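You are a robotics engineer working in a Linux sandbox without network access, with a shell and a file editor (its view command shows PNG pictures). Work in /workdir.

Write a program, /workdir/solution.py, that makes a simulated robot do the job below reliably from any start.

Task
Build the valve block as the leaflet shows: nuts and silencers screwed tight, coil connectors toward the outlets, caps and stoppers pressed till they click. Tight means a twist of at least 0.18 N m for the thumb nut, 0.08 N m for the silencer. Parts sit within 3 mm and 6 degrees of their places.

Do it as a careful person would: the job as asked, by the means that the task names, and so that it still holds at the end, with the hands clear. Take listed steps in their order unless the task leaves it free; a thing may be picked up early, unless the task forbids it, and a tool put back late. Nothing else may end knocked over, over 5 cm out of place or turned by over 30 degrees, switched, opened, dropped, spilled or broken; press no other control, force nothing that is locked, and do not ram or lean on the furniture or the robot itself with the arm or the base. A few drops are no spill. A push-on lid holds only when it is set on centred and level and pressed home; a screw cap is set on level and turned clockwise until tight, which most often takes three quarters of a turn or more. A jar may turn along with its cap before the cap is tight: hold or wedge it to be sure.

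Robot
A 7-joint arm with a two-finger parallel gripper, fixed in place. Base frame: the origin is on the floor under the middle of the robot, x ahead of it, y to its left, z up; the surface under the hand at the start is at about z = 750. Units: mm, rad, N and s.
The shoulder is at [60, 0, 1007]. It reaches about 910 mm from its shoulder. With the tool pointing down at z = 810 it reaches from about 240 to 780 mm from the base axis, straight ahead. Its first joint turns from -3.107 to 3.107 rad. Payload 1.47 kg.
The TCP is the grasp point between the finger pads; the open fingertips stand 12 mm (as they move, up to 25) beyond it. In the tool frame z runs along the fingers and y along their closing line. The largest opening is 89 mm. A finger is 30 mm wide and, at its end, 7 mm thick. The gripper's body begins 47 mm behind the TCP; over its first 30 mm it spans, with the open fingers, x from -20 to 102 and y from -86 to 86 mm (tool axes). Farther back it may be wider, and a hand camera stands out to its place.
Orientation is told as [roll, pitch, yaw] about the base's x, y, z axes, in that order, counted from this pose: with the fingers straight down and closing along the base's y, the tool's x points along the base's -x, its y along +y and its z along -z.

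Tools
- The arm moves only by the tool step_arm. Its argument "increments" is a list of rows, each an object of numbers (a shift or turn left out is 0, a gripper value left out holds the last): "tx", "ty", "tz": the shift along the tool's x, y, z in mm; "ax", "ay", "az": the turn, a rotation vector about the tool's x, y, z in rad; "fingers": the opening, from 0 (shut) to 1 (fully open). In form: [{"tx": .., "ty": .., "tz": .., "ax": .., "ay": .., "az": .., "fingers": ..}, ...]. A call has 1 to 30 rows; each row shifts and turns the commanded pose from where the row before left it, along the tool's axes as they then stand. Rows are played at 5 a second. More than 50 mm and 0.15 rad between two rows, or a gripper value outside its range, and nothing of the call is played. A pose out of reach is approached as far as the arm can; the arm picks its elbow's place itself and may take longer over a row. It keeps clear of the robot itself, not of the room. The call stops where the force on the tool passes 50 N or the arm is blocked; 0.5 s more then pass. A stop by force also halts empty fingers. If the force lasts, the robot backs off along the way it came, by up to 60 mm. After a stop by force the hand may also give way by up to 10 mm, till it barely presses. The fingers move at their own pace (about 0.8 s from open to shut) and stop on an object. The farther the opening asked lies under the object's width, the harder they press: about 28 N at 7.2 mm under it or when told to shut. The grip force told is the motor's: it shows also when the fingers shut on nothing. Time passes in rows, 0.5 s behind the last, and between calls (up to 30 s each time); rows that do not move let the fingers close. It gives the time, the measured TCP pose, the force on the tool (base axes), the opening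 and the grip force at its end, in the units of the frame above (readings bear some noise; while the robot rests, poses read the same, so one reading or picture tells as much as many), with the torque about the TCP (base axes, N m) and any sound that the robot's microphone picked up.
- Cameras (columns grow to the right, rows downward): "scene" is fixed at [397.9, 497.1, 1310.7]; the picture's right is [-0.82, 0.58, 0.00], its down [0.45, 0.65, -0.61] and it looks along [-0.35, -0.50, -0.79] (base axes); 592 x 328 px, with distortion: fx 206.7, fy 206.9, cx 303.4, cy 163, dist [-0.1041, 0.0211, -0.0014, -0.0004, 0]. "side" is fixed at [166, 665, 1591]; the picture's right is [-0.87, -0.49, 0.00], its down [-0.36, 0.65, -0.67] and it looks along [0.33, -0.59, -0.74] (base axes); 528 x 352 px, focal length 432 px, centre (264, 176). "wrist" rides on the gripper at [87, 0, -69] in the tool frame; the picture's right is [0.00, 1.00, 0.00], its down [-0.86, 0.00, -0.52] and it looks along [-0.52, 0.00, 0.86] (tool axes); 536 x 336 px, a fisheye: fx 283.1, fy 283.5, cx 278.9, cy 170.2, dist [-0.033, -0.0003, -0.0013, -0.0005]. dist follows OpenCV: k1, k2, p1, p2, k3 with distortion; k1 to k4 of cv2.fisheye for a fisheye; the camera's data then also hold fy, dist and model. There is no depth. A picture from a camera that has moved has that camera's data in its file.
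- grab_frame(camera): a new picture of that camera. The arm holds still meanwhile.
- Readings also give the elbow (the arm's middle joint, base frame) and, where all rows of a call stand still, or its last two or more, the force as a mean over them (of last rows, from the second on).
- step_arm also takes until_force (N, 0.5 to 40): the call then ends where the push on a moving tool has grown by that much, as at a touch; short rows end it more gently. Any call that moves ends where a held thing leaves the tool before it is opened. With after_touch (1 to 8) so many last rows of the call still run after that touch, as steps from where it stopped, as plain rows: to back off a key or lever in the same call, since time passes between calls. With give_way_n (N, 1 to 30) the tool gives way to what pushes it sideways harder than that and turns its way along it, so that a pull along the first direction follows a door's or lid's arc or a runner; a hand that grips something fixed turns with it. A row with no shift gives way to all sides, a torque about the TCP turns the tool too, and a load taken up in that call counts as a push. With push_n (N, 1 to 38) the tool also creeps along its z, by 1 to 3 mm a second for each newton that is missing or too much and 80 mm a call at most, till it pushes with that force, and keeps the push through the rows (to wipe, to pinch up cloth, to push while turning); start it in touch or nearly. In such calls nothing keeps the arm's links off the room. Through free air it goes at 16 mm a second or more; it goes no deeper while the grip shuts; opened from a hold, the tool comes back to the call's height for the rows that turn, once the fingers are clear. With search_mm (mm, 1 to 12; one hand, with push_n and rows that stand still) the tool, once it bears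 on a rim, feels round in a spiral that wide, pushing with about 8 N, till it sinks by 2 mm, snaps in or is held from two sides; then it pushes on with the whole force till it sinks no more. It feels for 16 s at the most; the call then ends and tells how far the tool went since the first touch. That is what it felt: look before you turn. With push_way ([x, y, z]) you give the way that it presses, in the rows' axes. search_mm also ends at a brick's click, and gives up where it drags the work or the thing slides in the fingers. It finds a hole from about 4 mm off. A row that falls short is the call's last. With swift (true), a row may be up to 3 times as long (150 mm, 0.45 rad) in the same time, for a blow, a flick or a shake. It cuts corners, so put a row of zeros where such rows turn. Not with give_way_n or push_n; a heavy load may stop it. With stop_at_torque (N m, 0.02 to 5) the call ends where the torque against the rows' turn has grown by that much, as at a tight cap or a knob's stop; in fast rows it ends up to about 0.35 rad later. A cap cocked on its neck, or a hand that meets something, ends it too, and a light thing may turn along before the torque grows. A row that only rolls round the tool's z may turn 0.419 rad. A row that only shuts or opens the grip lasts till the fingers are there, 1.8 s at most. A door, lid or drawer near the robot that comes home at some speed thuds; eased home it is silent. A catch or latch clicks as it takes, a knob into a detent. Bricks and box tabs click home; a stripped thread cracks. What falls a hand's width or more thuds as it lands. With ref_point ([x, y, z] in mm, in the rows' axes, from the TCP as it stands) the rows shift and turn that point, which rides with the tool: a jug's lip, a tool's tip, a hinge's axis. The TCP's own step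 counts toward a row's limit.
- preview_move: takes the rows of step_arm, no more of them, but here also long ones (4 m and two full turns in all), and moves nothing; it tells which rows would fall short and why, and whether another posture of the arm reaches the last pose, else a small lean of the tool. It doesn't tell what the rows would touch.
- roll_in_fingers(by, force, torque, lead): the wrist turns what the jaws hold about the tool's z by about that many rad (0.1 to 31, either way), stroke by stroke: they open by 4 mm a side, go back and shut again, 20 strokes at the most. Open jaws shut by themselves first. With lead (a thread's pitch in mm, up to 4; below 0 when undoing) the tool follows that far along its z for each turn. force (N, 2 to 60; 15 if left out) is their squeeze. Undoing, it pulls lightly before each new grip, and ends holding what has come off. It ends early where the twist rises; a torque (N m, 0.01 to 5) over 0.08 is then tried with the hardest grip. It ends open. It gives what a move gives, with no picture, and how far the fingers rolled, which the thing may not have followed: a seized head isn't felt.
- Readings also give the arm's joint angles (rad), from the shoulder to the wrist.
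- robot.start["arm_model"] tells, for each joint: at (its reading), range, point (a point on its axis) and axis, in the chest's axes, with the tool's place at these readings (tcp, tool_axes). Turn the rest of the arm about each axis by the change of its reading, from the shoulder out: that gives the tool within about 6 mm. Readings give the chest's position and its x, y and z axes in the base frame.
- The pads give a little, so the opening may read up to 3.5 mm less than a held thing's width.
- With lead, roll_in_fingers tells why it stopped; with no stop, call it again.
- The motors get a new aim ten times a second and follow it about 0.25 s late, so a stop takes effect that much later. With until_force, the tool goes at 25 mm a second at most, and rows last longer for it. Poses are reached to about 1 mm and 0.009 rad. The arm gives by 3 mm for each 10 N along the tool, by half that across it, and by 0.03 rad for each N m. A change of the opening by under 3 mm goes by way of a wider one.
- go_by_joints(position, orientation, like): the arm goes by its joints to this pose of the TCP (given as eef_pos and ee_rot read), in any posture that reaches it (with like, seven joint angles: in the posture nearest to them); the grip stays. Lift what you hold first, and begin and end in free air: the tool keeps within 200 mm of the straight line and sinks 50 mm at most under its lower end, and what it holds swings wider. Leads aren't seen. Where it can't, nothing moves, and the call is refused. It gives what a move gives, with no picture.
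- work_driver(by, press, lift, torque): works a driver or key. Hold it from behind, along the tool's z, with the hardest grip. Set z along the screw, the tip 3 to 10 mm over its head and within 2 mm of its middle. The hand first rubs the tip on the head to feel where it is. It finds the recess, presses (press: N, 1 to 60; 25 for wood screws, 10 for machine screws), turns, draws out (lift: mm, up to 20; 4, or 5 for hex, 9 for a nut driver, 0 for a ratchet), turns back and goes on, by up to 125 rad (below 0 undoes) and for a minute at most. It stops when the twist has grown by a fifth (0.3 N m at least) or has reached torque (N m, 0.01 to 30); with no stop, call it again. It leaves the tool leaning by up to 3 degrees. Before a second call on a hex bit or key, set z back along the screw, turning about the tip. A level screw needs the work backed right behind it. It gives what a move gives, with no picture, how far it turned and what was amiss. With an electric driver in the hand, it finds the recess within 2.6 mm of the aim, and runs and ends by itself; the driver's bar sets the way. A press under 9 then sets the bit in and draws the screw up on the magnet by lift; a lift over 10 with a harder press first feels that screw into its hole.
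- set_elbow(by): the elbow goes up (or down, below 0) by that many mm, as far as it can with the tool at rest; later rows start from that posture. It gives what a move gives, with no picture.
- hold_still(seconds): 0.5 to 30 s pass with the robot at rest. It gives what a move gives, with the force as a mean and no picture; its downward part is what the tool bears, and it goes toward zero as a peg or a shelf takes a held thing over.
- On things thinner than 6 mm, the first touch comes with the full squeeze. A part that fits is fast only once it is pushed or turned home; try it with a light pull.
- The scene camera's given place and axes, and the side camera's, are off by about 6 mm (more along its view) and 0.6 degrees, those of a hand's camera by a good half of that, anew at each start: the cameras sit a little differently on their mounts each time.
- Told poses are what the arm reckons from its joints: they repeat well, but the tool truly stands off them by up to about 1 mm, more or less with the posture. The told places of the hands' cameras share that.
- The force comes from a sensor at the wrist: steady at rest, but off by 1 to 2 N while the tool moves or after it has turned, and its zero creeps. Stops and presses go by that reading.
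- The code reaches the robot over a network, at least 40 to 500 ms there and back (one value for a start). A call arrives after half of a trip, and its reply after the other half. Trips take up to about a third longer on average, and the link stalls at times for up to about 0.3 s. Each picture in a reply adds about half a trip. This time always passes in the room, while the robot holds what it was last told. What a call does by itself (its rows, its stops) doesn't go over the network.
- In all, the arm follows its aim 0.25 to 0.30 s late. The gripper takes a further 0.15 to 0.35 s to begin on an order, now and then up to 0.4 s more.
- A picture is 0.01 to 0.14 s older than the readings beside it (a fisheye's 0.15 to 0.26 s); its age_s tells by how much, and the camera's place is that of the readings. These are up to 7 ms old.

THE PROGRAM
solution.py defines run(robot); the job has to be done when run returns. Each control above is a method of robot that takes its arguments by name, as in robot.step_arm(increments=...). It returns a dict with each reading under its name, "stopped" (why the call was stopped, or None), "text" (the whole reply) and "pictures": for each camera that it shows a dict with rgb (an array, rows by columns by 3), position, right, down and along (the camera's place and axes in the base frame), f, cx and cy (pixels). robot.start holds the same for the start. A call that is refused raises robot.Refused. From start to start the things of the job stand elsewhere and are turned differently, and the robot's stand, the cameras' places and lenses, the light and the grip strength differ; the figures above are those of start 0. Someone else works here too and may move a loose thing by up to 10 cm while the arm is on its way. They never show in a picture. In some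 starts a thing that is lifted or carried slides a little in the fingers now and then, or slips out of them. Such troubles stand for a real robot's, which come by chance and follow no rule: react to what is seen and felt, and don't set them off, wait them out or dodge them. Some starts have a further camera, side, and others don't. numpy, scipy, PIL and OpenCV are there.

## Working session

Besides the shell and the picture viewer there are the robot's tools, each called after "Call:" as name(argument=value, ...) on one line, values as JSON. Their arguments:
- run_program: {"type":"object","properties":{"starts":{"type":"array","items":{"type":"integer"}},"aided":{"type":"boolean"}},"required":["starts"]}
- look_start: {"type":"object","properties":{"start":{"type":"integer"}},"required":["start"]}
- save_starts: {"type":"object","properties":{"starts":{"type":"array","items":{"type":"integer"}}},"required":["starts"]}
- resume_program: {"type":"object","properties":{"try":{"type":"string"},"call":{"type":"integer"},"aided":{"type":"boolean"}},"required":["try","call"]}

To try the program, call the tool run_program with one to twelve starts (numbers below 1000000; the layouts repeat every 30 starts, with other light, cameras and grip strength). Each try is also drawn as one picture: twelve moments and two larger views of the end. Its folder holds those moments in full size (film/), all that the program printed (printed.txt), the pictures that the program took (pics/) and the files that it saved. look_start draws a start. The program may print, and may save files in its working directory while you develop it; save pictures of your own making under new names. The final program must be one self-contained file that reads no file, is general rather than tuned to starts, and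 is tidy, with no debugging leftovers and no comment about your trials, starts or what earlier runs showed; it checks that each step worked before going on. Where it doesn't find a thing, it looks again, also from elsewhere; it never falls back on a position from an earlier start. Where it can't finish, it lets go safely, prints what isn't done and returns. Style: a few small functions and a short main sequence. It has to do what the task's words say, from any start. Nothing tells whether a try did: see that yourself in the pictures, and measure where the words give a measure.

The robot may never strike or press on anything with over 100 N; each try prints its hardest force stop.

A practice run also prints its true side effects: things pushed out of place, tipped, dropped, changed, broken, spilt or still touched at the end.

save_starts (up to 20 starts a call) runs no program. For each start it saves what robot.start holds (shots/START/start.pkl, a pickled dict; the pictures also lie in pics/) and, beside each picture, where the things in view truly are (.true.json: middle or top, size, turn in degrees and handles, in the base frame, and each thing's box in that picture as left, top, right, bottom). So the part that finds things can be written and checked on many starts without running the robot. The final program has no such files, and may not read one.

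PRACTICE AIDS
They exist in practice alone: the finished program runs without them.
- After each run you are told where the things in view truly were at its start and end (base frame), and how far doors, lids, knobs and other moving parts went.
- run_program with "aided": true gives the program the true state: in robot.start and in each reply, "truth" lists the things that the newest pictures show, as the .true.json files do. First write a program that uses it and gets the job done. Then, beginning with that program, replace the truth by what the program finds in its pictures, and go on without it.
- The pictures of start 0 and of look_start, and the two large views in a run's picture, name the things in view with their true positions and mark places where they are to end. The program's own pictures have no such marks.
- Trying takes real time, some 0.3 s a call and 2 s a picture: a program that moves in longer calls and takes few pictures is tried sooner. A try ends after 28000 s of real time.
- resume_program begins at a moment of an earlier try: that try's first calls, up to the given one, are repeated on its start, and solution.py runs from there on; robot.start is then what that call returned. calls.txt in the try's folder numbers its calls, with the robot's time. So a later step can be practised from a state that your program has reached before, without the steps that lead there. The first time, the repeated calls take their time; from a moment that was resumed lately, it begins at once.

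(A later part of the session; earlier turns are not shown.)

```bash
cd /workdir && cat src/g_build.py src/z_run.py; cat dev/hooks.py dev/build.py dev/v.sh; cat dev/lib.py; cat tmp/g2.py
```

```text
# ---------------------------------------------------------------- building

Slot = namedtuple("Slot", "kind pose entry caught")  # heights over the seat: at the rim, and let in but not yet home


def slots(block, coils):
    """Where each part belongs, in the leaflet's order."""
    steps = [(CARTRIDGE, BORES, 16, 18, 0), (PLATE, [np.mean(BORES, 0)], 10, 46, 0), (NUT, STUDS, 18, 11, 7),
             (SILENCER, EXHAUSTS, 12.5, 6, 3.6), (STOPPER, TEST_PORTS, 5, 12, 4)]
    steps += [(kind, [bore], 25, 40, 0) for kind, bore in zip(coils, BORES)] + [(CAP, BORES, 48, 9, 3)]
    return [Slot(kind, block @ level(*at, z), *heights) for kind, places, z, *heights in steps for at in places]


class Builder:
    """Takes parts from the table and fits them."""

    def __init__(self, robot):
        self.arm = Arm(robot)
        self.scene, self.failed = Scene(self.arm), []
        self.kind = self.grasp = self.suspect = None

    def find(self, kind):
        """A loose part of a kind, freshly seen, and the pictures that show it."""
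        arm, scene = self.arm, self.scene
        if self.suspect is not None:
            scene.scan(self.suspect)
            self.suspect = None
        if not any(part.kind is kind for part in scene.loose):
            scene.update(scene.tour(scene.block[:3, 3], RNG.uniform(-60, 60)), scene.block[:3, 3] + [25, 0, 0], (290, 640))
        part = min((part for part in scene.loose if part.kind is kind), default=None, key=lambda p: apart(p.pose, arm.pose)
                   + 200 * sum(apart(p.pose, other) < 60 for other in self.failed))
        if part is None:
            raise Trouble(f"no {kind.name} was found")
        self.suspect = part.pose[:3, 3]
        distances = (260, 300) if kind is PLATE else (185, 215, 260)
        pictures = scene.look(self.suspect, 2 if part.stance == 0 else 4, but=part, distances=distances)
        part = scene.refit(part, pictures)
        scene.update(pictures, self.suspect, 60)
        return part, pictures

    def take(self, part, slot):
        """Grasps a part and lifts it."""
        arm, scene, kind = self.arm, self.scene, part.kind
        grasp = plan_grasp(part, slot.pose, Relief(scene.solids(part), part.pose[:3, 3], 330, 1), arm.aim, self.failed)
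        if grasp.hold is None:
            self.failed.append(part.pose)
            raise Trouble(f"the hand cannot get to a {kind.name}")
        tool = grasp.pose @ grasp.hold
        log('grasp', kind.name, 'cost', grasp.cost, 'w', grasp.width, grasp.opening, 'direct', grasp.direct, 'lean', np.degrees(np.arccos(-np.clip(tool[2, 2], -1, 1))) * np.sign(tool[2, 0]), 'stretch', float(stretch(tool)), 'wind', float(winding(tool)))  #DEV
        self.failed.append(tool)
        tips = put(tool, hand_points(round(grasp.opening))[0])[:, 2].min()
        way = way_out(tool) * (put(part.pose, kind.points)[:, 2].max() + 14 - tips) / way_out(tool)[2]
        arm.travel(frame(way) @ tool, scene.solids(), opening=grasp.opening, then=[tool])
        self.check_stayed(part)
        if arm.feel(tool[:3, 3] - arm.aim[:3, 3], stride=4) and apart(arm.pose, tool) > 2.5:
            arm.shift(way)
            raise Trouble(f"the fingers met something on their way to a {kind.name}")
        arm.grip(0)
        log('gripped', arm.opening, 'off', arm.pose[:3, 3] - tool[:3, 3])  #DEV
        scene.forget(part)
        self.kind, self.grasp = kind, grasp._replace(hold=self.centred(np.linalg.inv(grasp.pose) @ arm.pose, grasp.hold))
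        self.check_held()
        arm.shift(way, 12)
        self.check_held()
        self.failed.pop()
        self.suspect = None

    @staticmethod
    def centred(hold, planned):
        """The hold once the pads have drawn the part into the middle."""
        shift = np.linalg.solve(planned, hold)[:3, 3]
        return planned @ frame(shift * [1, 0, 1])

    def check_stayed(self, part):
        picture = self.arm.picture()
        if part.kind is PLATE:
            pose, met = fit_edges([picture], PLATE.solids, part.pose, FLAT, (5, 3, 2))
            log('stayed', met, pose[:3, 3] - part.pose[:3, 3], yaw_of(pose) - yaw_of(part.pose))  #DEV
            stayed = met > 0.5 and apart(pose, part.pose) < 3
        else:
            finder = Finder([picture], part.pose[:3, 3], self.scene.solids(part), 50)
            score, most = finder.rate(part.kind, part.pose).sum(0)
            log('stayed', score, most, climb(finder.judge(part.kind, FINE), part.pose[None], 15, (1.5, 1, .7, .5, .3), np.array([1, 1, 0, 0, 0, 0]))[0][0, :3, 3] - part.pose[:3, 3], truly(part.pose[:3, 3]))  #DEV
            stayed = score > 0.4 * part.quality * most - 30
        if not stayed:
            raise Trouble(f"a {part.kind.name} was moved")

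    def check_held(self):
        if not self.kind.width - 4.5 < self.arm.opening < self.grasp.width + 3:
            self.suspect, name = self.arm.pose[:3, 3] * [1, 1, 0] + UP * (TABLE + 15), self.kind.name
            self.arm.grip(self.grasp.opening)
            self.kind = self.grasp = None
            raise Trouble(f"the fingers do not hold the {name}")

    def carry(self, tool, then):
        load = put(np.linalg.inv(self.grasp.hold), self.kind.points[::4])
        self.failed.append(tool)
        try:
            self.arm.travel(tool, self.scene.solids(), load, then=[then])
        finally:
            self.check_held()
        self.failed.pop()

    def check_hold(self):
        """Sees how the part sits between the pads."""
        kind, picture, expected = self.kind, self.arm.picture(), np.linalg.inv(self.grasp.hold)
        self.check_held()
        if kind is PLATE:
            pose, quality = fit_edges([picture], PLATE.solids, picture.tool @ expected, ANY_POSE)
            pose = np.linalg.solve(picture.tool, pose)
        else:
            finder = Finder([picture], (picture.tool @ expected)[:3, 3], self.scene.solids(), 55, solid_ground=False)
            judge = finder.judge(kind, FINE)
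            poses, _ = climb(lambda poses: judge(picture.tool @ poses), np.array([expected] * 4), 0.7 * kind.size,
                             np.geomspace(3, 0.3, 8), np.array([1, 0, 1, 0, 1, 0]), 16)
            score, most = finder.rate(kind, picture.tool @ poses[0]).sum(0)
            pose, quality = poses[0], score / (most + 100)
        note_hold(self, picture, expected, pose, quality)  #DEV

    def let_go(self):
        arm, kind = self.arm, self.kind
        pose = arm.pose @ np.linalg.inv(self.grasp.hold)
        arm.grip(self.grasp.width + 9)
        self.kind = self.grasp = None
        tips = put(arm.pose, hand_points(round(arm.opening))[0])[:, 2].min()
        arm.shift(UP * (put(pose, kind.points)[:, 2].max() + 20 - tips), 15)

    def set_down(self, slot):
        """Rests the held part on the mat."""
        arm, kind = self.arm, self.kind
        tool, pose = plan_rest(kind, self.grasp, slot.pose, self.scene.solids(), arm.aim, self.failed)
        log('rest', pose[:3, 3], 'lean', np.degrees(np.arccos(-np.clip(tool[2, 2], -1, 1))) * np.sign(tool[2, 0]), 'drop', float(hanging(self.grasp.rest @ self.grasp.hold, self.grasp.width)), 'stretch', float(stretch(tool)), 'wind', float(winding(tool)))  #DEV
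        self.carry(raised(tool, 20), tool)
        self.check_hold()
        touched = arm.feel(UP * -22, 2.5, 2)
        log('set down', touched, arm.pose[:3, 3] - tool[:3, 3])  #DEV
        self.let_go()
        self.scene.loose.append(Part(kind, pose, nearest_stance(kind, pose)[0]))

    def height(self, slot):
        """How high the held part is over its seat."""
        return (self.arm.pose @ np.linalg.inv(self.grasp.hold))[2, 3] - slot.pose[2, 3]

    def insert(self, slot):
        """Brings the held part over its slot and lets it in."""
        arm = self.arm
        seats = slot.pose @ slot.kind.symmetries
        tools = seats @ self.grasp.hold
        seat = seats[np.argmin(strain(tools) + 3 * abs(winding(tools)) + 0.2 * effort(arm.aim, tools)
                               + sum(50 * likeness(raised(tools, slot.entry + 10), other) for other in self.failed))]
        self.carry(raised(seat @ self.grasp.hold, slot.entry + 10), seat @ self.grasp.hold)
        for _ in range(3):
            self.check_hold()
            arm.follow([raised(seat @ self.grasp.hold, slot.entry + 5)])
            arm.feel(UP * -(slot.entry + 9))
            log('first touch', self.height(slot), (arm.pose @ np.linalg.inv(self.grasp.hold))[:2, 3] - slot.pose[:2, 3])  #DEV
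            if self.height(slot) > slot.caught + 1.5:
                arm.search()
                log('searched', self.height(slot), (arm.pose @ np.linalg.inv(self.grasp.hold))[:2, 3] - slot.pose[:2, 3], arm.reading['stopped'])  #DEV
            self.check_held()
            if self.height(slot) < (slot.caught + slot.entry) / 2 + 1:
                return
            arm.follow([raised(seat @ self.grasp.hold, slot.entry + 10)] * 2, 12)
        raise Trouble(f"the {slot.kind.name} did not go in")

    def screw(self, slot):
        lead, torque = SCREWS[slot.kind]
        for _ in range(4):
            why = self.arm.roll(by=25, lead=lead, torque=torque)
            log('rolled', self.arm.reading.get('fingers rolled'), why, self.height(slot), self.arm.reading.get('heard'))  #DEV
            if "torque" in why:
                return
        raise Trouble(f"the {slot.kind.name} did not get tight")

    def press(self, slot):
        """Presses on a part's top with shut fingers."""
        arm, top = self.arm, slot.pose[2, 3] + slot.kind.points[:, 2].max()
        arm.grip(0)
        arm.feel(UP * (top + fingertip(0) - 12 - arm.pose[2, 3]), 30, 3)
        log('pressed', arm.pose[2, 3] - fingertip(0) - top, arm.reading['ft_force'], arm.clicked)  #DEV
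        arm.shift(UP * 30)

    def check_seated(self, slot):
        scene = self.scene
        pictures = scene.look(slot.pose[:3, 3], 2, [self.arm.picture()])
        if slot.kind is PLATE:
            part = Part(PLATE, *fit_edges(pictures, PLATE.solids, slot.pose, ANY_POSE, (8, 5, 3, 2))[:1])
        else:
            part = Finder(pictures, slot.pose[:3, 3], scene.solids(), solid_ground=False).settle(slot.kind, slot.pose[None])
        log('SEATED?', slot.kind.name, part.pose[:3, 3] - slot.pose[:3, 3], 'tilt', np.degrees(np.arccos(min(1, abs(part.pose[2, 2])))), 'q', part.quality, truly(slot.pose[:3, 3]), slot.pose[:3, 3])  #DEV
        if part.quality < 0.15 or apart(part.pose, slot.pose) > 3:
            self.suspect = slot.pose[:3, 3]
            raise Trouble(f"the {slot.kind.name} does not sit in its place")
        scene.fitted.append(Part(slot.kind, slot.pose))

    def fit(self, slot):
        """Fills a slot, beginning anew when a step goes wrong."""
        troubles = 0
        for _ in range(16):
            try:
                if self.grasp:
                    self.set_down(slot)
                self.take(self.find(slot.kind)[0], slot)
                if self.grasp.direct:
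                    self.arm.clicked = False
                    self.insert(slot)
                    if slot.kind in SCREWS:
                        self.screw(slot)
                    self.let_go()
                    if slot.kind in (STOPPER, CAP):
                        log('clicked before press', self.arm.clicked)  #DEV
                        self.press(slot)
                    return self.check_seated(slot)
            except Trouble as trouble:
                log('TROUBLE', trouble)  #DEV
                troubles += 1
                if troubles > 5:
                    raise
        raise Trouble(f"no {slot.kind.name} could be brought upright")


def run(robot):
    builder = Builder(robot)
    try:
        builder.scene.survey(0)
        for slot in slots(builder.scene.block, builder.scene.coils):
            builder.fit(slot)
            dump(builder.scene, 'now')  #DEV
    except Trouble as trouble:
        print("Not done:", trouble)
    builder.arm.shift(UP * 100)
    log('cpu', time.process_time())  #DEV
import pickle, time, os
np.set_printoptions(precision=2, suppress=True, linewidth=200, legacy='1.25')
LOG = open('log.txt', 'w', buffering=1)
PICS = open('pics.pkl', 'wb')
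STATE = {'clock': 0, 'n': 0, 'truth': None}
SKIP={'stopped','text','clock','eef_pos','ee_rot','ft_force','ft_torque','grip_width','grip_force','joint angles','elbow',"joints allow a turn about the tool's z of",'chest position','chest axes','truth','pictures','arm_model'}
def log(*a): print(f"[{STATE['clock']:.0f}]", *[round(float(x), 3) if isinstance(x, (float, np.floating)) else x for x in a], file=LOG)
def trace(arm, r):
    STATE['clock'] = r['clock']
    print('   .', r['eef_pos'], r['ee_rot'], 'F', r['ft_force'], 'Tz', r['ft_torque'][2], 'w', r['grip_width'], r['grip_force'], 'J', np.round(r['joint angles'], 1), (r['stopped'] or '')[:50], {k: v for k, v in r.items() if k not in SKIP and not k.startswith(('stopped in', 'mean'))} or '', file=LOG)
def keep(arm, shot):
    STATE['truth'] = shot.get('truth'); STATE['n'] += 1
    pickle.dump(dict(pictures=shot['pictures'], truth=shot.get('truth', []), read={k: arm.reading[k] for k in ('eef_pos', 'ee_rot', 'grip_width', 'clock')}, mount=Picture.mount, grey=Picture.grey), PICS); PICS.flush()
    print('   . picture', STATE['n'] - 1, file=LOG)
def truly(place):
    if not STATE['truth']: return ''
    t = min(STATE['truth'], key=lambda t: np.linalg.norm(np.array(t['centre']) - place))
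    return f"TRUE {t['name'][-9:]} {t['centre']} y{t['yaw']} t{t['tilt']}" if np.linalg.norm(np.array(t['centre']) - place) < 30 else 'TRUE none'
def dump(scene, name):
    pickle.dump(dict(fixed=[tuple(s) for s in scene.fixed], block=scene.block, coils=[k.name for k in scene.coils or []], mount=Picture.mount, grey=Picture.grey,
        loose=[(p.kind.name, *p[1:]) for p in scene.loose], fitted=[(p.kind.name, *p[1:]) for p in scene.fitted]), open(name + '.pkl', 'wb'))
def restore(scene, f):
    d = pickle.load(open(f, 'rb')); K = {k.name: k for k in KINDS + [PLATE]}
    scene.fixed = [Solid(*s) for s in d['fixed']]; scene.block = d['block']; scene.coils = [K[n] for n in d['coils']]
    Picture.mount, Picture.grey = d['mount'], d['grey']
    scene.loose = [Part(K[p[0]], *p[1:]) for p in d['loose']]; scene.fitted = [Part(K[p[0]], *p[1:]) for p in d['fitted']]
HOLDS = open('holds.pkl', 'wb')
def note_hold(b, picture, expected, pose, quality):
    t = None
    if STATE['truth']:
        at = (picture.tool @ expected)[:3, 3]; t = min(STATE['truth'], key=lambda t: np.linalg.norm(np.array(t['centre']) - at))
    true = (np.linalg.inv(picture.tool) @ np.r_[t['centre'], 1])[:3] - expected[:3, 3] if t else None
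    log('hold', b.kind.name, 'shift', pose[:3, 3] - expected[:3, 3], 'turn', np.degrees(Rotation.from_matrix(pose[:3, :3] @ expected[:3, :3].T).as_rotvec()), 'q', quality, 'TRUE', true, t and t['tilt'], 'w', b.arm.opening)
    pickle.dump(dict(n=STATE['n'] - 1, kind=b.kind.name, expected=expected, true=true, t=t, solids=[tuple(s) for s in b.scene.solids()]), HOLDS); HOLDS.flush()
import sys,glob
final=len(sys.argv)>1 and sys.argv[1]=='final'
files=sorted(glob.glob('/workdir/src/[a-z]_*.py'))
s=''.join(open(f).read() for f in files)
if final: s=''.join(l for l in s.splitlines(True) if '#DEV' not in l)
else:
    s=s.replace('from collections import namedtuple','import os\nos.environ["OPENBLAS_NUM_THREADS"]="1"\nfrom collections import namedtuple',1)
    s+='\n\n'+open('/workdir/dev/hooks.py').read()
    if len(sys.argv)>1: s+='\n'+open(sys.argv[1]).read()
compile(s,'solution.py','exec'); open('/workdir/solution.py','w').write(s); print(len(s.splitlines()),'lines')
#!/bin/bash
grep -v -E "^   \.|\] seed|\] slab|\] leaflet|\] block|coil reading" /workdir/runs/$1/log.txt | cut -c1-${2:-200}
import glob,pickle,time,sys,os,json
os.environ['OMP_NUM_THREADS']='1'; os.environ['OPENBLAS_NUM_THREADS']='1'
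sys.path+=['/workdir/tmp']
for f in sorted(glob.glob('/workdir/src/[a-y]_*.py')): exec(compile(open(f).read(),f,'exec'))
from mont import mont
np.set_printoptions(precision=2,suppress=True,linewidth=170)
MOUNT0=Picture.mount.copy()
def load(run):
    Picture.mount=MOUNT0.copy()
    L=pickle.load(open(run+'/log.pkl','rb')); V=[]
    for r in L:
        T=frame(r['read']['eef_pos'],Rotation.from_euler('xyz',r['read']['ee_rot']).as_matrix()@np.diag([-1.,1,-1]))
        v=Picture(r['pictures']['wrist'],T,r['read']['grip_width']); v.truth=r.get('truth',[]); V.append(v)
    return V
def draw(v,solids,k=2,col=(0,255,255),im=None,step=3):
    if im is None: im=cv2.resize((255*(v.rgb[...,::-1]/255.)**0.75).astype(np.uint8),None,fx=k,fy=k,interpolation=cv2.INTER_CUBIC)
    X,_=gathered(outline,solids,step); X=X[:30000]; d=cast(solids,v.camera[:3,3],unit(X-v.camera[:3,3]))[0]; X=X[v.sees(X,d,1)]
    for p in ((v.project(X)+.5)*k-.5).round().astype(int):
        if 0<=p[0]<im.shape[1] and 0<=p[1]<im.shape[0]: im[p[1],p[0]]=col
    return im
VERB=False
def log(*a):
    if VERB: print(*a)
NAME={'valve cartridge':'cartridge','solenoid coil':'coil','coil cap':'cap','test port stopper':'stopper','thumb nut':'thumb nut','silencer':'silencer'}
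def compare(parts,truth):
    out=[]
    for t in truth:
        if t['name'] not in NAME: continue
        c=np.array(t['centre']); P=[p for p in parts if NAME[t['name']] in p.kind.name]
        cen=lambda p: p.pose[:3,3]-(6*p.pose[:3,0] if not p.kind.round else 0)
        p=min(P,key=lambda p:np.linalg.norm(cen(p)-c),default=None)
        if p is None or np.linalg.norm(cen(p)-c)>15: out.append((t,None,None,None)); continue
        tilt=np.degrees(np.arccos(np.clip(p.pose[2,2],-1,1))); dt=tilt-t['tilt']
        if not p.kind.round: dt=min(dt,180-tilt-t['tilt'],key=abs)
        dy=np.degrees(wrap(yaw_of(p.pose)-np.radians(t['yaw']+90))) if not p.kind.round and t['tilt']<2 else 0
        out.append((t,p,cen(p)-c,(dt,dy)))
    return out
exec(open('/workdir/tmp/g1.py').read().split("if __name__")[0])
def pics(run):
    f=open(run+'/pics.pkl','rb'); V=[]
    while True:
        try: r=pickle.load(f)
        except EOFError: break
        T=frame(r['read']['eef_pos'],Rotation.from_euler('xyz',r['read']['ee_rot']).as_matrix()@DOWN)
        v=Picture(r['pictures']['wrist'],T,r['read']['grip_width']); v.truth=r['truth'] or []; v.clock=r['read']['clock']; V.append(v); Picture.mount,Picture.grey=r['mount'],r['grey']
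    return V
def crop(v,place,solids=(),mm=55,out=300):
    p=v.project(np.array(place,float)); k=283/np.linalg.norm(v.camera[:3,3]-place); s=out/(2*mm*k)
    M=np.array([[s,0,out/2-s*p[0]],[0,s,out/2-s*p[1]]]); im=cv2.warpAffine((255*(v.rgb[...,::-1]/255.)**0.75).astype(np.uint8),M,(out,out),flags=cv2.INTER_CUBIC)
    if len(solids):
        X,_=gathered(outline,solids,2); d=cast(solids,v.camera[:3,3],unit(X-v.camera[:3,3]))[0]; X=X[v.sees(X,d,1)]
        for q in (v.project(X)@M[:,:2].T+M[:,2]).round().astype(int):
            if 0<=q[0]<out and 0<=q[1]<out: im[q[1],q[0]]=(255,0,255)
    return im
if __name__=='__main__':
  ims=[];lab=[]
  for run,pl in (('013_start72',(662,45,759)),('014_start74',(617,41,759)),('014_start91',(591,-162,778)),('014_start85',(407,-193,774))):
    V=pics('/workdir/runs/'+run); fixed,block,plate,loose=scene_of(f'/workdir/runs/{run}/s0.pkl'); p=min(loose,key=lambda p:np.linalg.norm(p.pose[:3,3]-pl)); print(run,p.kind.name,p.pose[:3].round(2).tolist(),block[:3,3],plate[:3,3],yaw_of(plate))
    V=[v for v in V if v.covers(v.project(np.array(pl,float)),30)]; V.sort(key=lambda v:np.linalg.norm(v.camera[:3,3]-pl))
    for v in V[:4]: ims.append(crop(v,p.pose[:3,3],solids_of([p]))); lab.append(run[4:])
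  mont(ims,'/workdir/tmp/a.png',4,1,lab)
```

```bash
cd /workdir && ls runs runs/016_start21 runs/016_start21/pics | head -80; dev/v.sh 016_start21 170 | head -150
```

```text
runs:
002_start1
004_start0
005_start0
006_start0
007_start0
008_start0
009_start12
009_start14
009_start18
009_start7
010_start12
010_start9
011_start9
012_start60
012_start61
012_start62
012_start63
012_start64
012_start65
012_start66
012_start67
012_start68
012_start69
012_start70
012_start71
013_start72
014_start101
014_start74
014_start78
014_start80
014_start85
014_start86
014_start91
014_start92
014_start93
014_start94
014_start97
014_start99
015_start17
015_start5
016_start0
016_start10
016_start14
016_start17
016_start21
016_start26
016_start27
016_start5

runs/016_start21:
calls.txt
film
film.png
holds.pkl
log.txt
now.pkl
pics
pics.pkl
printed.txt
solution.py

runs/016_start21/pics:
000_scene.json
000_scene.png
000_side.json
000_side.png
000_wrist.json
000_wrist.png
005_wrist.json
005_wrist.png
009_wrist.json
009_wrist.png
012_wrist.json
012_wrist.png
016_wrist.json
016_wrist.png
019_wrist.json
019_wrist.png
023_wrist.json
[44] plate [704.23   3.   771.94] [ 0.    0.   -0.07] 0.97
[76] refit cartridge [716.22 177.64 784.  ] moved [-0.11  0.17  0.  ] st 0 q 0.604 TRUE cartridge [716.0, 178.0, 784.0] y52.0 t0
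[76] grasp cartridge cost 7.153 w 12.0 24.0 direct True lean -0.0 stretch 606.618 wind -0.914
[80] stayed 548.594 1126.436 [ 0.3  -0.12  0.  ] TRUE cartridge [716.0, 178.0, 784.0] y52.0 t0
[84] gripped 11.9 off [ 0.28 -0.84 -0.48]
[90] hold cartridge shift [-3.76  0.    4.88] turn [0.  1.9 0. ] q 0.378 TRUE [ 0.61 -0.83 -0.1 ] 0 w 11.9
[94] first touch 0.103 [ 0.44 -0.05]
[103] SEATED? cartridge [ 0.42 -0.12 -1.45] tilt 0.0 q 0.503 TRUE cartridge [616.0, -81.0, 798.0] y-23.0 t0 [615.45 -81.69 798.  ]
[111] refit cartridge [451.37 219.72 784.  ] moved [ 0.47 -0.13  0.  ] st 0 q 0.456 TRUE cartridge [451.0, 220.0, 784.0] y163.0 t0
[111] grasp cartridge cost 7.156 w 12.0 24.0 direct True lean 0.0 stretch 377.315 wind 0.512
[114] stayed 504.997 1143.573 [-0.2  -0.53  0.  ] TRUE cartridge [451.0, 220.0, 784.0] y163.0 t0
[119] gripped 11.9 off [-0.37  0.28 -0.38]
[124] hold cartridge shift [-2.29  0.    3.12] turn [ 0.   -0.63  0.  ] q 0.379 TRUE [ 0.26 -1.1  -0.  ] 0 w 11.9
[129] first touch -0.101 [0.56 0.05]
[138] SEATED? cartridge [ 0.71 -0.22 -1.16] tilt 0.0 q 0.496 TRUE cartridge [616.0, -27.0, 798.0] y163.0 t0 [615.55 -27.69 798.  ]
[146] refit cartridge [574.35 439.35 784.  ] moved [ 0.53 -0.34  0.  ] st 0 q 0.509 TRUE cartridge [573.0, 440.0, 784.0] y-53.0 t0
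[146] grasp cartridge cost 7.156 w 12.0 24.0 direct True lean -0.0 stretch 603.243 wind -0.471
[149] stayed 410.974 1141.658 [-0.13 -0.36  0.  ] TRUE cartridge [573.0, 440.0, 784.0] y-53.0 t0
[154] gripped 11.9 off [-0.05 -0.25 -0.28]
[157] TROUBLE the fingers do not hold the cartridge
[184] refit cartridge [757.47 433.49 784.  ] moved [ 0.43 -0.79  0.  ] st 0 q 0.575 TRUE cartridge [757.0, 435.0, 784.0] y95.0 t0
[184] grasp cartridge cost 69.01 w 12.0 24.0 direct False lean 30.0 stretch 619.557 wind 0.038
[187] stayed 608.382 814.836 [-0.04  0.35  0.  ] TRUE cartridge [757.0, 435.0, 784.0] y95.0 t0
[192] gripped 11.9 off [-0.12 -0.31 -0.22]
[194] rest [490.   146.31 784.  ] lean 30.0 drop 0.0 stretch 272.769 wind 0.725
[198] hold cartridge shift [-0.4   0.    0.84] turn [ 0.   -0.66  0.  ] q 0.404 TRUE [ 0.51 -1.12 -0.95] 1 w 11.9
[202] set down True [ 1.05 -0.11  0.  ]
[211] refit cartridge [490.73 145.56 784.  ] moved [ 0.73 -0.76  0.  ] st 0 q 0.571 TRUE cartridge [491.0, 147.0, 784.0] y54.0 t0
[211] grasp cartridge cost 7.155 w 12.0 24.0 direct True lean 0.0 stretch 383.076 wind 0.456
[214] stayed 538.213 1143.151 [0.08 0.3  0.  ] TRUE cartridge [491.0, 147.0, 784.0] y54.0 t0
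[218] gripped 11.9 off [-0.23  0.04  0.22]
[223] hold cartridge shift [-1.15  0.    2.37] turn [ 0. -1.  0.] q 0.389 TRUE [ 0.19 -0.7   0.1 ] 1 w 11.9
[226] first touch 14.9 [ 0.39 -0.02]
[245] searched -0.988 [-0.32 -0.92] None
[254] SEATED? cartridge [ 0.21 -0.66 -1.46] tilt 0.0 q 0.501 TRUE cartridge [616.0, 27.0, 798.0] y63.0 t0 [615.64  26.31 798.  ]
[262] refit cartridge [574.91 438.8  784.  ] moved [ 0.32 -0.01  0.  ] st 0 q 0.504 TRUE cartridge [574.0, 439.0, 784.0] y-56.0 t0
[262] grasp cartridge cost 7.588 w 12.0 24.0 direct True lean 0.0 stretch 603.316 wind -1.258
[266] stayed 442.531 1143.127 [-0.1  -0.28  0.  ] TRUE cartridge [574.0, 439.0, 784.0] y-56.0 t0
[270] gripped 11.6 off [ 0.39 -0.3  -0.08]
[277] hold cartridge shift [-2.21  0.    6.3 ] turn [ 0.  -0.1  0. ] q 0.408 TRUE [ 0.2  -1.61  2.8 ] 0 w 11.6
[281] first touch 2.502 [ 0.82 -0.24]
[298] searched 1.914 [-1.49 -0.8 ] None
[309] SEATED? cartridge [ 0.58 -0.6  -1.26] tilt 0.0 q 0.507 TRUE cartridge [616.0, 81.0, 798.0] y-156.0 t0 [615.74  80.31 798.  ]
[316] plate [704.25   2.83 771.67] [ 0.    0.   -0.07] 0.96
[316] refit plate [704.25   2.83 771.67] moved [ 0.02 -0.17 -0.27] st 0 q 0.958 TRUE ing plate [704.0, 4.0, 769.0] y-94.0 t0
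[316] grasp plate cost 14.801 w 34.0 43.0 direct True lean 0.0 stretch 568.99 wind 1.643
[322] stayed 0.89 [-0.34 -0.9   0.  ] -0.002
[327] gripped 33.9 off [-0.05  0.07 -0.43]
[331] hold plate shift [1.14 0.21 0.07] turn [-0.41  0.31  0.11] q 0.901 TRUE [-1.11 -0.33  2.97] 0 w 33.9
[337] first touch 0.266 [0.3  0.25]
[346] SEATED? plate [ 0.35  0.61 -0.77] tilt 1.648 q 1 TRUE ing plate [616.0, 0.0, 789.0] y-90.0 t0 [615.6   -0.69 792.  ]
[354] refit thumb nut [608.85 388.35 782.  ] moved [ 0.5  -0.61  0.  ] st 0 q 0.683 TRUE thumb nut [608.0, 390.0, 782.0] y180.0 t0
[354] grasp thumb nut cost 14.643 w 27.4 39.4 direct True lean 0.0 stretch 597.915 wind 1.139
[357] stayed 693.355 991.445 [ 0.28 -0.17  0.  ] TRUE thumb nut [608.0, 390.0, 782.0] y180.0 t0
[361] gripped 27.3 off [-0.05  0.05  0.03]
[367] hold thumb nut shift [-4.87  0.    4.55] turn [ 0.   -4.13  0.  ] q 0.499 TRUE [-0.08 -1.18  0.2 ] 1 w 27.3
[371] first touch 6.9 [-0.16 -0.76]
[437] rolled 19.024  3.7 None
[500] rolled 15.708  1.002 None
[520] rolled 0.017 the twist at the wrist rose to the torque asked for 1.102 None
[529] SEATED? thumb nut [ 0.24 -1.01 -0.77] tilt 0.0 q 0.558 TRUE thumb nut [616.0, -124.0, 800.0] y-5.0 t0 [ 615.37 -124.19  800.  ]
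[537] refit thumb nut [567.02 383.09 782.  ] moved [0.57 0.03 0.  ] st 0 q 0.699 TRUE thumb nut [566.0, 384.0, 782.0] y-166.0 t0
[537] grasp thumb nut cost 14.593 w 27.4 39.4 direct True lean -0.0 stretch 561.14 wind 0.515
[540] stayed 662.677 991.462 [ 0.26 -0.38  0.  ] TRUE thumb nut [566.0, 384.0, 782.0] y-166.0 t0
[544] gripped 27.5 off [ 0.28 -0.29  0.13]
[549] hold thumb nut shift [-4.83  0.    4.66] turn [ 0.  -4.7  0. ] q 0.514 TRUE [-0.21 -0.38  0.1 ] 1 w 27.5
[553] first touch 7.1 [0.67 0.5 ]
[617] rolled 19.024  4.203 None
[687] rolled 14.8 the twist at the wrist rose to the torque asked for 2.006 None
[696] SEATED? thumb nut [ 0.01  0.05 -0.6 ] tilt 0.0 q 0.556 TRUE thumb nut [616.0, 124.0, 800.0] y26.0 t0 [615.82 122.81 800.  ]
[702] refit silencer [526.51 221.13 768.5 ] moved [ 0.2  -0.19  0.  ] st 0 q 0.688 TRUE none
[702] grasp silencer cost 19.435 w 18.0 30.0 direct True lean 0.0 stretch 442.308 wind 2.275
[705] stayed 452.181 843.201 [-0.36 -1.06  0.  ] TRUE none
[709] gripped 17.7 off [-0.11  0.17 -0.13]
[715] hold silencer shift [-6.48  0.    9.1 ] turn [0.   9.18 0.  ] q 0.462 TRUE [51.42  2.31 11.3 ] 0 w 17.7
[719] first touch 3.1 [ 0.12 -0.57]
[790] rolled 18.117 the twist at the wrist rose to the torque asked for 0.105 None
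[798] SEATED? silencer [ 0.16 -0.74 -1.83] tilt 0.0 q 0.58 TRUE none [ 567.4 -108.3  794.5]
[806] refit silencer [501.39 352.43 768.5 ] moved [ 0.15 -1.01  0.  ] st 0 q 0.53 TRUE silencer [501.0, 354.0, 768.0] y-147.0 t0
[806] grasp silencer cost 8.305 w 18.0 30.0 direct True lean 0.0 stretch 489.975 wind 1.721
[809] stayed 483.376 845.391 [0.09 0.29 0.  ] TRUE silencer [501.0, 354.0, 768.0] y-147.0 t0
[813] gripped 18.0 off [ 0.31 -0.63 -0.33]
[818] hold silencer shift [-5.61  0.    6.54] turn [0.   8.15 0.  ] q 0.439 TRUE [-0.25 -1.05  0.51] 0 w 18.0
[822] first touch 2.704 [0.99 0.2 ]
[891] rolled 18.117 the twist at the wrist rose to the torque asked for -0.097 None
[900] SEATED? silencer [ 0.27 -0.26 -1.79] tilt 0.0 q 0.577 TRUE silencer [568.0, 108.0, 795.0] y-75.0 t0 [567.79 107.1  794.5 ]
[906] refit stopper [513.13   9.02 767.  ] moved [-0.19 -0.58  0.  ] st 0 q 0.634 TRUE t stopper [513.0, 10.0, 767.0] y8.0 t0
[906] grasp stopper cost 10.051 w 16.0 28.0 direct True lean -0.0 stretch 377.976 wind 1.98
[909] stayed 219.024 625.86 [-0.29 -0.76  0.  ] TRUE t stopper [513.0, 10.0, 767.0] y8.0 t0
[914] gripped 15.7 off [ 0.04 -0.14  0.64]
[920] hold stopper shift [-5.64  0.    5.26] turn [ 0.   -4.92  0.  ] q 0.096 TRUE [-0.61 -0.77 -0.61] 0 w 15.7
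[924] first touch -1.803 [ 0.49 -0.39]
[926] clicked before press True
[931] pressed -2.6 [-10.0, 0.5, 20.2] True
[938] SEATED? stopper [ 0.5  -0.52 -1.64] tilt 0.0 q 0.602 TRUE t stopper [568.0, -27.0, 785.0] y113.0 t0 [567.55 -27.6  787.  ]
[945] refit stopper [520.42 -27.14 767.  ] moved [0.62 0.21 0.  ] st 0 q 0.586 TRUE none
[945] grasp stopper cost 11.007 w 16.0 28.0 direct True lean 0.0 stretch 385.077 wind -0.19
[950] stayed 306.429 609.528 [ 0.54 -0.49  0.  ] TRUE none
[954] gripped 15.9 off [-0.04 -0.06  0.14]
[958] hold stopper shift [-5.63  0.    4.9 ] turn [ 0.   -4.09  0.  ] q 0.162 TRUE [48.9  -0.27 11.3 ] 0 w 15.9
[962] first touch -2.0 [ 0.9 -0.3]
[964] clicked before press True
[969] pressed -2.7 [-8.6, 0.1, 19.1] True
[976] SEATED? stopper [ 0.42 -0.4  -1.72] tilt 0.0 q 0.591 TRUE none [567.64  26.4  787.  ]
[984] refit blue coil [ 620.67 -321.86  781.  ] moved [ 0.38 -1.07  0.  ] st 0 q 0.566 TRUE noid coil [625.0, -324.0, 781.0] y48.0 t0
[984] grasp blue coil cost 18.596 w 30.0 42.0 direct True lean 0.0 stretch 572.305 wind -2.918
[993] stayed 1021.909 1879.861 [-0.94  1.31  0.  ] TRUE noid coil [625.0, -324.0, 781.0] y48.0 t0
[997] gripped 29.9 off [ 0.53 -0.24  0.23]
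[1004] hold blue coil shift [-1.08  0.    2.49] turn [ 0.   -0.85  0.  ] q 0.56 TRUE [-5.25 -0.86  0.22] 0 w 29.9
[1008] first touch 38.098 [-0.1  -0.19]
[1013] searched -0.102 [-0.8  -0.06] stopped in row 5: it sank and bears again, or is held from two sides; the commanded pose is now the measured one
[1022] SEATED? blue coil [ 1.14 -1.03 -0.31] tilt 87.017 q 0.624 TRUE noid coil [610.0, -81.0, 807.0] y-90.0 t0 [615.45 -81.69 807.  ]
[1030] refit black coil [ 800.18 -327.15  765.  ] moved [ 0.33 -0.41  0.  ] st 0 q 0.479 TRUE noid coil [803.0, -321.0, 765.0] y145.0 t0
[1030] grasp black coil cost 196.483 w 45.178 57.178 direct False lean 30.0 stretch 632.088 wind -0.665
[1036] stayed 894.744 2004.434 [-0.82  0.19  0.  ] TRUE noid coil [803.0, -321.0, 765.0] y145.0 t0
[1042] gripped 42.0 off [ 0.57 -0.34  0.21]
[1043] rest [ 470.   -247.69  765.  ] lean 30.0 drop 0.0 stretch 412.179 wind -1.783
[1047] hold black coil shift [0.42 0.   3.24] turn [-0.   -4.27 -0.  ] q 0.296 TRUE [ 6.06 -4.53  4.46] 0 w 42.0
[1051] set down True [ 0.39 -0.18  0.4 ]
[1060] refit black coil [ 470.65 -245.02  765.  ] moved [0.65 2.67 0.  ] st 0 q 0.516 TRUE noid coil [471.0, -239.0, 765.0] y-175.0 t0
[1060] grasp black coil cost 11.604 w 30.0 42.0 direct True lean 0.0 stretch 403.277 wind 0.93
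[1067] stayed 770.568 1878.212 [-0.35 -1.07  0.  ] TRUE noid coil [471.0, -239.0, 765.0] y-175.0 t0
[1072] gripped 29.9 off [-0.45  0.12 -0.07]
[1078] hold black coil shift [-0.67  0.    1.75] turn [ 0.   -0.87  0.  ] q 0.468 TRUE [-5.42 -0.54 -0.09] 0 w 29.9
[1084] first touch -0.0 [-0.23  0.04]
[1094] SEATED? black coil [ 1.51  0.86 -0.23] tilt 86.917 q 0.473 TRUE noid coil [610.0, -26.0, 807.0] y-90.0 t0 [615.55 -27.69 807.  ]
[1102] refit blue coil [ 705.15 -450.24  765.  ] moved [ 0.05 -0.38  0.  ] st 0 q 0.617 TRUE noid coil [702.0, -445.0, 765.0] y-134.0 t0
[1102] grasp blue coil cost 65.628 w 30.0 42.0 direct False lean 20.0 stretch 621.963 wind 0.174
[1107] stayed 1209.371 1832.51 [-0.1  -0.31  0.  ] TRUE noid coil [702.0, -445.0, 765.0] y-134.0 t0
[1112] gripped 29.9 off [-0.08  0.49 -0.94]
[1114] rest [ 470.   -233.69  765.  ] lean 20.0 drop 0.0 stretch 341.121 wind 1.03
[1118] hold blue coil shift [-2.5   0.    4.39] turn [ 0.   -0.63  0.  ] q 0.483 TRUE [-7.24 -0.86  0.03] 0 w 29.9
[1121] set down True [0.47 0.2  2.8 ]
[1129] refit blue coil [ 470.54 -234.33  765.  ] moved [ 0.54 -0.65  0.  ] st 0 q 0.631 TRUE noid coil [470.0, -227.0, 765.0] y-169.0 t0
[1129] grasp blue coil cost 8.411 w 30.0 42.0 direct True lean 0.0 stretch 397.81 wind 0.863
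[1132] stayed 1353.888 1880.6 [-0.32  0.09  0.  ] TRUE noid coil [470.0, -227.0, 765.0] y-169.0 t0
[1137] gripped 29.9 off [-0.14 -0.37  0.33]
[1142] hold blue coil shift [-2.83  0.    2.61] turn [ 0.   -0.79  0.  ] q 0.582 TRUE [-6.54 -1.12 -0.39] 0 w 29.9
[1149] first touch -0.1 [ 0.52 -0.24]
[1158] SEATED? blue coil [ 0.09 -0.38 -0.79] tilt 0.0 q 0.533 TRUE noid coil [610.0, 27.0, 807.0] y-90.0 t0 [615.64  26.31 807.  ]
[1167] refit black coil [ 767.3  -409.63  765.  ] moved [-0.46 -0.97  0.  ] st 0 q 0.416 TRUE noid coil [771.0, -403.0, 765.0] y150.0 t0
[1167] grasp black coil cost 209.743 w 45.178 57.178 direct False lean -40.0 stretch 640.54 wind 2.203
[1172] stayed 629.257 2098.341 [-1.63  0.06  0.  ] TRUE noid coil [771.0, -403.0, 765.0] y150.0 t0
[1177] gripped 43.2 off [-0.27  0.48 -0.04]
[1179] rest [ 470.   -239.69  765.  ] lean -40.0 drop 0.0 stretch 415.659 wind 1.302
[1183] hold black coil shift [-0.96  0.    1.55] turn [-0.   -0.11 -0.  ] q 0.194 TRUE [-3.99  5.64  2.97] 0 w 43.2
[1187] set down True [-0.66  0.38  0.1 ]
[1196] refit black coil [ 468.2  -239.17  765.  ] moved [-1.8   0.51  0.  ] st 0 q 0.365 TRUE noid coil [468.0, -232.0, 765.0] y-169.0 t0
[1196] grasp black coil cost 8.597 w 30.0 42.0 direct True lean -0.0 stretch 398.206 wind 0.873
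[1200] stayed 875.866 1880.558 [ 0.24 -0.16  0.  ] TRUE noid coil [468.0, -232.0, 765.0] y-169.0 t0
```

View /workdir/start0/pics/000_side.png

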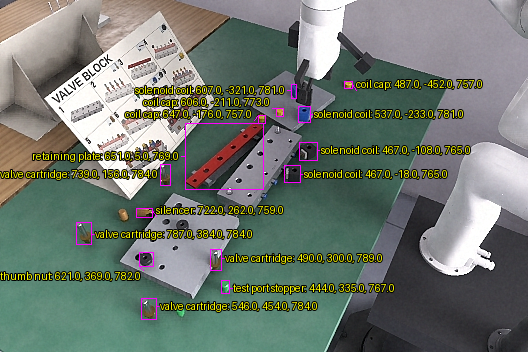

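```bash
cd /workdir && for r in 016_start21 016_start27 016_start26 016_start17 016_start5 016_start0 016_start10 016_start14; do echo == $r; grep -n -B6 -A1 "do not hold" runs/$r/log.txt | cut -c1-230; done
```

```text
== 016_start21
117-[149] stayed 410.974 1141.658 [-0.13 -0.36  0.  ] TRUE cartridge [573.0, 440.0, 784.0] y-53.0 t0
118-   . [574.1, 439.4, 817.7] [0.002, 0.002, -1.967] F [0.3, -0.1, 0.0] Tz 0.0 w 23.5 0.0 J [ 0.5  0.9  0.3  1.2 -0.3  1.1 -0.3]  
119-   . [574.3, 439.1, 817.7] [0.002, 0.002, -1.967] F [0.3, -0.2, 0.4] Tz 0.0 w 11.9 27.7 J [ 0.5  0.9  0.3  1.2 -0.3  1.1 -0.3]  
120-[154] gripped 11.9 off [-0.05 -0.25 -0.28]
121-   . [574.3, 439.8, 857.0] [0.002, 0.002, -1.967] F [0.1, 0.0, 0.0] Tz 0.0 w 0.0 22.7 J [ 0.5  0.9  0.4  1.1 -0.3  1.2 -0.3] stopped in row 4: the held thing left the tool; th 
122-   . [574.3, 439.9, 857.0] [0.002, 0.002, -1.967] F [0.0, 0.0, 0.1] Tz 0.0 w 24.1 0.1 J [ 0.5  0.9  0.4  1.1 -0.3  1.2 -0.3]  
123:[157] TROUBLE the fingers do not hold the cartridge
124-   . [547.1, 401.1, 964.4] [0.004, 0.4, -2.187] F [0.2, -0.3, 0.2] Tz 0.03 w 24.1 0.2 J [ 0.3  0.3  0.5  1.8 -0.   0.6 -0.3]  
== 016_start27
62-   . [737.5, 250.6, 800.8] [-0.002, 0.178, -2.224] F [0.0, 0.4, -0.3] Tz 0.0 w 11.9 27.9 J [ 0.2  1.   0.3  1.1 -0.2  0.9 -0.5]  
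63-[79] gripped 11.9 off [ 0.02 -0.07 -0.67]
64-   . [736.6, 251.0, 858.6] [-0.002, 0.178, -2.224] F [0.0, -0.1, -0.9] Tz 0.0 w 11.9 27.8 J [ 0.2  0.9  0.3  1.  -0.2  1.1 -0.5]  
65-[81] rest [410.  339.2 784. ] lean 10.0 drop 0.0 stretch 390.241 wind -1.078
66-   . [409.6, 336.9, 820.4] [-0.005, 0.174, -1.375] F [0.4, 0.8, -1.3] Tz 0.01 w 0.0 22.4 J [ 0.   0.3  0.7  2.3 -0.   0.6 -1. ] stopped in row 15: the held thing left the tool; t 
67-   . [409.6, 336.9, 820.4] [-0.005, 0.174, -1.375] F [0.4, 0.8, -1.4] Tz 0.01 w 24.0 0.1 J [ 0.   0.3  0.7  2.3 -0.   0.6 -1. ]  
68:[87] TROUBLE the fingers do not hold the cartridge
69-   . [400.9, 354.4, 978.0] [-0.002, 0.098, -1.171] F [0.7, 1.0, -1.5] Tz 0.01 w 24.0 0.0 J [ 0.   0.1  0.8  2.   0.1  1.1 -1.2]  
--
117-[150] stayed 714.766 1208.13 [-0.37  0.17  0.  ] TRUE cartridge [455.0, 386.0, 760.0] y-41.0 t98
118-   . [461.4, 390.1, 779.4] [-0.003, 0.044, -2.691] F [-0.4, 0.0, 0.0] Tz -0.01 w 20.8 0.1 J [ 0.3  0.6  0.5  1.9 -0.5  0.7  0.6]  
119-   . [461.3, 390.1, 779.3] [-0.003, 0.044, -2.691] F [-0.2, 0.1, 0.1] Tz -0.01 w 11.9 28.4 J [ 0.3  0.6  0.5  1.9 -0.5  0.7  0.6]  
120-[154] gripped 11.9 off [-0.66  0.67 -0.4 ]
121-   . [461.6, 389.9, 813.7] [-0.005, 0.046, -2.691] F [0.0, 0.1, 0.0] Tz 0.0 w 6.8 1.6 J [ 0.2  0.5  0.6  1.9 -0.4  0.8  0.6]  
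122-   . [461.6, 389.9, 813.7] [-0.005, 0.044, -2.691] F [-0.1, 0.0, 0.2] Tz -0.01 w 20.8 0.0 J [ 0.2  0.5  0.6  1.9 -0.4  0.8  0.6]  
123:[156] TROUBLE the fingers do not hold the cartridge
124-   . [480.7, 392.8, 978.1] [0.002, 0.098, -3.094] F [-0.3, 0.1, 0.0] Tz -0.01 w 20.8 0.1 J [ 0.3  0.3  0.6  1.6 -0.3  1.2  0.9]  
--
581-   . [427.9, -19.3, 789.7] [-0.002, -0.002, 0.829] F [0.3, -0.6, 0.2] Tz 0.0 w 42.4 0.0 J [-1.6 -0.9  1.6  2.5  1.2  1.   1.4]  
582-   . [427.7, -19.3, 789.6] [-0.002, -0.002, 0.829] F [0.2, 0.2, 0.1] Tz -0.01 w 30.0 28.2 J [-1.6 -0.9  1.6  2.5  1.2  1.   1.4]  
583-[1110] gripped 30.0 off [-0.86  0.09  0.03]
584-   . [427.9, -19.4, 817.4] [-0.002, -0.002, 0.829] F [0.3, -0.1, -1.1] Tz -0.01 w 30.0 28.0 J [-1.6 -0.9  1.5  2.5  1.1  1.1  1.5]  
585-   . [455.4, -0.5, 864.8] [0.002, 0.003, 1.274] F [-0.4, -0.8, 0.6] Tz -0.01 w 0.0 22.2 J [-1.5 -0.8  1.4  2.4  0.9  1.2  1.2] stopped in row 7: the held thing left the tool; th 
586-   . [455.1, -0.6, 864.8] [0.002, 0.003, 1.272] F [-0.3, -0.6, 0.6] Tz -0.01 w 42.4 0.0 J [-1.5 -0.8  1.4  2.4  0.9  1.2  1.2]  
587:[1114] TROUBLE the fingers do not hold the black coil
588-   . [444.9, -18.1, 978.2] [0.0, 0.103, 0.963] F [-0.1, -0.5, 0.3] Tz 0.0 w 42.4 0.1 J [-1.5 -0.9  1.1  2.2  0.7  1.5  1.5]  
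== 016_start26
448-[935] stayed 897.451 1886.353 [-0.35 -0.3   0.  ] TRUE noid coil [435.0, -305.0, 765.0] y132.0 t0
449-   . [431.2, -307.9, 789.6] [0.0, 0.002, 0.712] F [-0.2, 0.1, -0.1] Tz -0.01 w 41.9 0.2 J [ 1.8 -0.4 -2.5  2.2 -0.4  0.7  2. ]  
450-   . [431.3, -308.1, 789.9] [0.0, 0.002, 0.712] F [0.0, -0.1, 0.5] Tz -0.01 w 30.1 26.5 J [ 1.8 -0.4 -2.5  2.2 -0.4  0.7  2. ]  
451-[939] gripped 30.1 off [0.03 0.56 0.33]
452-   . [431.1, -308.8, 818.0] [0.0, 0.002, 0.712] F [0.0, -0.2, 0.2] Tz -0.01 w 21.1 2.1 J [ 1.8 -0.3 -2.4  2.2 -0.3  0.7  2. ]  
453-   . [431.2, -308.8, 818.1] [0.0, 0.002, 0.712] F [0.1, -0.2, 0.2] Tz 0.0 w 41.9 0.0 J [ 1.8 -0.3 -2.4  2.2 -0.3  0.7  2. ]  
454:[942] TROUBLE the fingers do not hold the black coil
455-   . [416.4, -314.1, 971.2] [0.0, 0.098, 0.274] F [0.0, 0.1, -0.2] Tz 0.0 w 41.9 0.0 J [ 1.6 -0.1 -2.3  1.9 -0.2  1.2  2.3]  
--
532-   . [698.0, -541.3, 783.9] [-0.004, 0.874, 3.135] F [0.0, -0.1, 0.1] Tz 0.01 w 41.9 26.6 J [ 2.  -1.7 -1.8  0.6 -0.8  0.7 -0.9]  
533-[1054] gripped 41.9 off [-0.01  0.   -0.82]
534-   . [698.4, -541.2, 819.1] [-0.002, 0.874, 3.136] F [0.1, 0.0, -0.1] Tz -0.01 w 41.3 1.3 J [ 2.  -1.6 -1.8  0.7 -0.8  0.7 -0.8]  
535-[1055] rest [ 430.  -318.5  765. ] lean 50.0 drop 0.0 stretch 282.208 wind -0.838
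536-   . [699.2, -540.9, 820.9] [0.0, 0.878, 3.138] F [0.3, 0.1, 1.0] Tz -0.02 w 0.0 21.7 J [ 2.  -1.6 -1.8  0.7 -0.8  0.7 -0.8] stopped in row 1: the held thing left the tool; th 
537-   . [698.1, -541.5, 819.0] [-0.002, 0.874, 3.136] F [0.0, 0.2, 0.0] Tz -0.02 w 54.1 0.1 J [ 2.  -1.6 -1.8  0.7 -0.8  0.7 -0.8]  
538:[1058] TROUBLE the fingers do not hold the black coil
539-   . [609.2, -494.7, 965.1] [-0.002, 0.396, -3.119] F [0.0, 0.2, 0.0] Tz -0.04 w 54.1 0.0 J [ 1.8 -1.1 -1.9  0.9 -0.8  1.3 -0.5]  
== 016_start17
213-[251] stayed 0.962 [ 0.14 -1.21  0.  ] 0.0
214-   . [391.3, 359.2, 774.7] [0.0, 0.002, 1.765] F [0.1, 0.0, -0.1] Tz 0.01 w 45.6 0.1 J [ 0.9  0.4 -0.1  2.2  0.1  0.6  2.2]  
215-   . [391.3, 359.4, 775.2] [0.0, 0.0, 1.765] F [-0.3, 0.1, 2.2] Tz 0.1 w 34.0 24.0 J [ 0.9  0.4 -0.1  2.2  0.1  0.6  2.1]  
216-[255] gripped 34.0 off [ 0.22 -0.15  0.74]
217-   . [390.9, 359.3, 795.1] [-0.002, 0.002, 1.765] F [0.1, 0.0, -0.1] Tz 0.0 w 24.5 0.0 J [ 1.   0.3 -0.1  2.2  0.1  0.7  2.2]  
218-   . [391.1, 359.6, 794.5] [-0.002, 0.002, 1.765] F [0.0, 0.2, -0.1] Tz -0.01 w 46.4 0.0 J [ 1.   0.3 -0.1  2.2  0.1  0.6  2.2]  
219:[257] TROUBLE the fingers do not hold the plate
220-   . [395.8, 347.2, 967.6] [-0.002, 0.098, 2.274] F [0.0, -0.5, 0.1] Tz 0.01 w 46.4 0.1 J [ 0.9  0.1 -0.1  2.  -0.1  1.1  1.8]  
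== 016_start5
== 016_start0
== 016_start10
== 016_start14
```

```bash
cd /workdir && for r in runs/016_start*; do echo == $r; grep "\] hold" $r/log.txt | awk '{print}' | sed -e 's/turn.*TRUE/TRUE/' | cut -c1-120 | grep -v -E "TRUE \[ ?-?[0-9]\.[0-9]* +-?[0-9]\.[0-9]* +-?[01]\.[0-9]* *\] [01] " | grep -v -E "TRUE \[ ?-?[0-9]{2}" ; done
```

```text
== runs/016_start0
[280] hold plate shift [0.56 0.13 0.02] TRUE [ 0.51 -0.15  3.8 ] 0 w 34.0
[696] hold silencer shift [-3.37  0.    1.44] TRUE [ 1.42  0.31 -0.28] 91 w 20.8
== runs/016_start10
[324] hold plate shift [ 0.98  0.43 -0.17] TRUE [-0.86 -0.5   3.73] 0 w 34.0
== runs/016_start14
[297] hold plate shift [ 1.4   0.03 -0.55] TRUE [-0.12 -0.28  2.86] 0 w 33.9
[333] hold thumb nut shift [-3.21  0.    2.57] TRUE [ -3.56 -42.36  22.5 ] 0 w 28.1
[1116] hold blue coil shift [-2.1   0.    1.47] TRUE [ 5.09  0.49 -4.72] 179 w 29.9
[1146] hold blue coil shift [-1.65  0.    2.19] TRUE [-4.47 -0.54 -0.5 ] 180 w 29.9
[1268] hold blue coil shift [0.22 0.   3.77] TRUE [1.86 5.82 1.98] 180 w 42.0
[1298] hold blue coil shift [-1.25  0.    0.33] TRUE [-5.39  0.35 -0.59] 180 w 29.9
== runs/016_start17
[234] hold plate shift [ 2.08  0.01 -0.51] TRUE [-0.48  1.09  3.86] 0 w 34.0
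== runs/016_start21
[277] hold cartridge shift [-2.21  0.    6.3 ] TRUE [ 0.2  -1.61  2.8 ] 0 w 11.6
[331] hold plate shift [1.14 0.21 0.07] TRUE [-1.11 -0.33  2.97] 0 w 33.9
[1047] hold black coil shift [0.42 0.   3.24] TRUE [ 6.06 -4.53  4.46] 0 w 42.0
[1183] hold black coil shift [-0.96  0.    1.55] TRUE [-3.99  5.64  2.97] 0 w 43.2
== runs/016_start26
[211] hold plate shift [0.62 0.33 0.98] TRUE [-0.25  0.04  4.16] 0 w 33.9
[244] hold thumb nut shift [-3.97  0.    3.58] TRUE [ 0.1  -0.04 -0.5 ] 2 w 27.2
[421] hold thumb nut shift [-3.42  0.    2.49] TRUE [ 6.05 42.34 23.13] 0 w 28.2
[1095] hold black coil shift [-1.15  0.    4.41] TRUE [3.76 0.59 4.59] 0 w 30.1
== runs/016_start27
[323] hold cartridge shift [-7.22  0.    7.82] TRUE [-0.29  0.51  0.16] 97 w 11.9
[416] hold plate shift [1.51 0.3  1.14] TRUE [0.3  0.16 3.66] 0 w 34.0
[448] hold thumb nut shift [-4.7   0.    3.82] TRUE [-0.79  0.56 -0.1 ] 2 w 28.1
[1244] hold blue coil shift [-3.25  0.    4.65] TRUE [ 6.5  -0.27  2.6 ] 1 w 30.0
== runs/016_start5
[271] hold plate shift [ 0.55  0.24 -0.34] TRUE [-0.72 -0.    3.26] 0 w 34.0
[309] hold thumb nut shift [-3.87  0.    2.58] TRUE [  1.55 -42.28  24.32] 0 w 27.2
```

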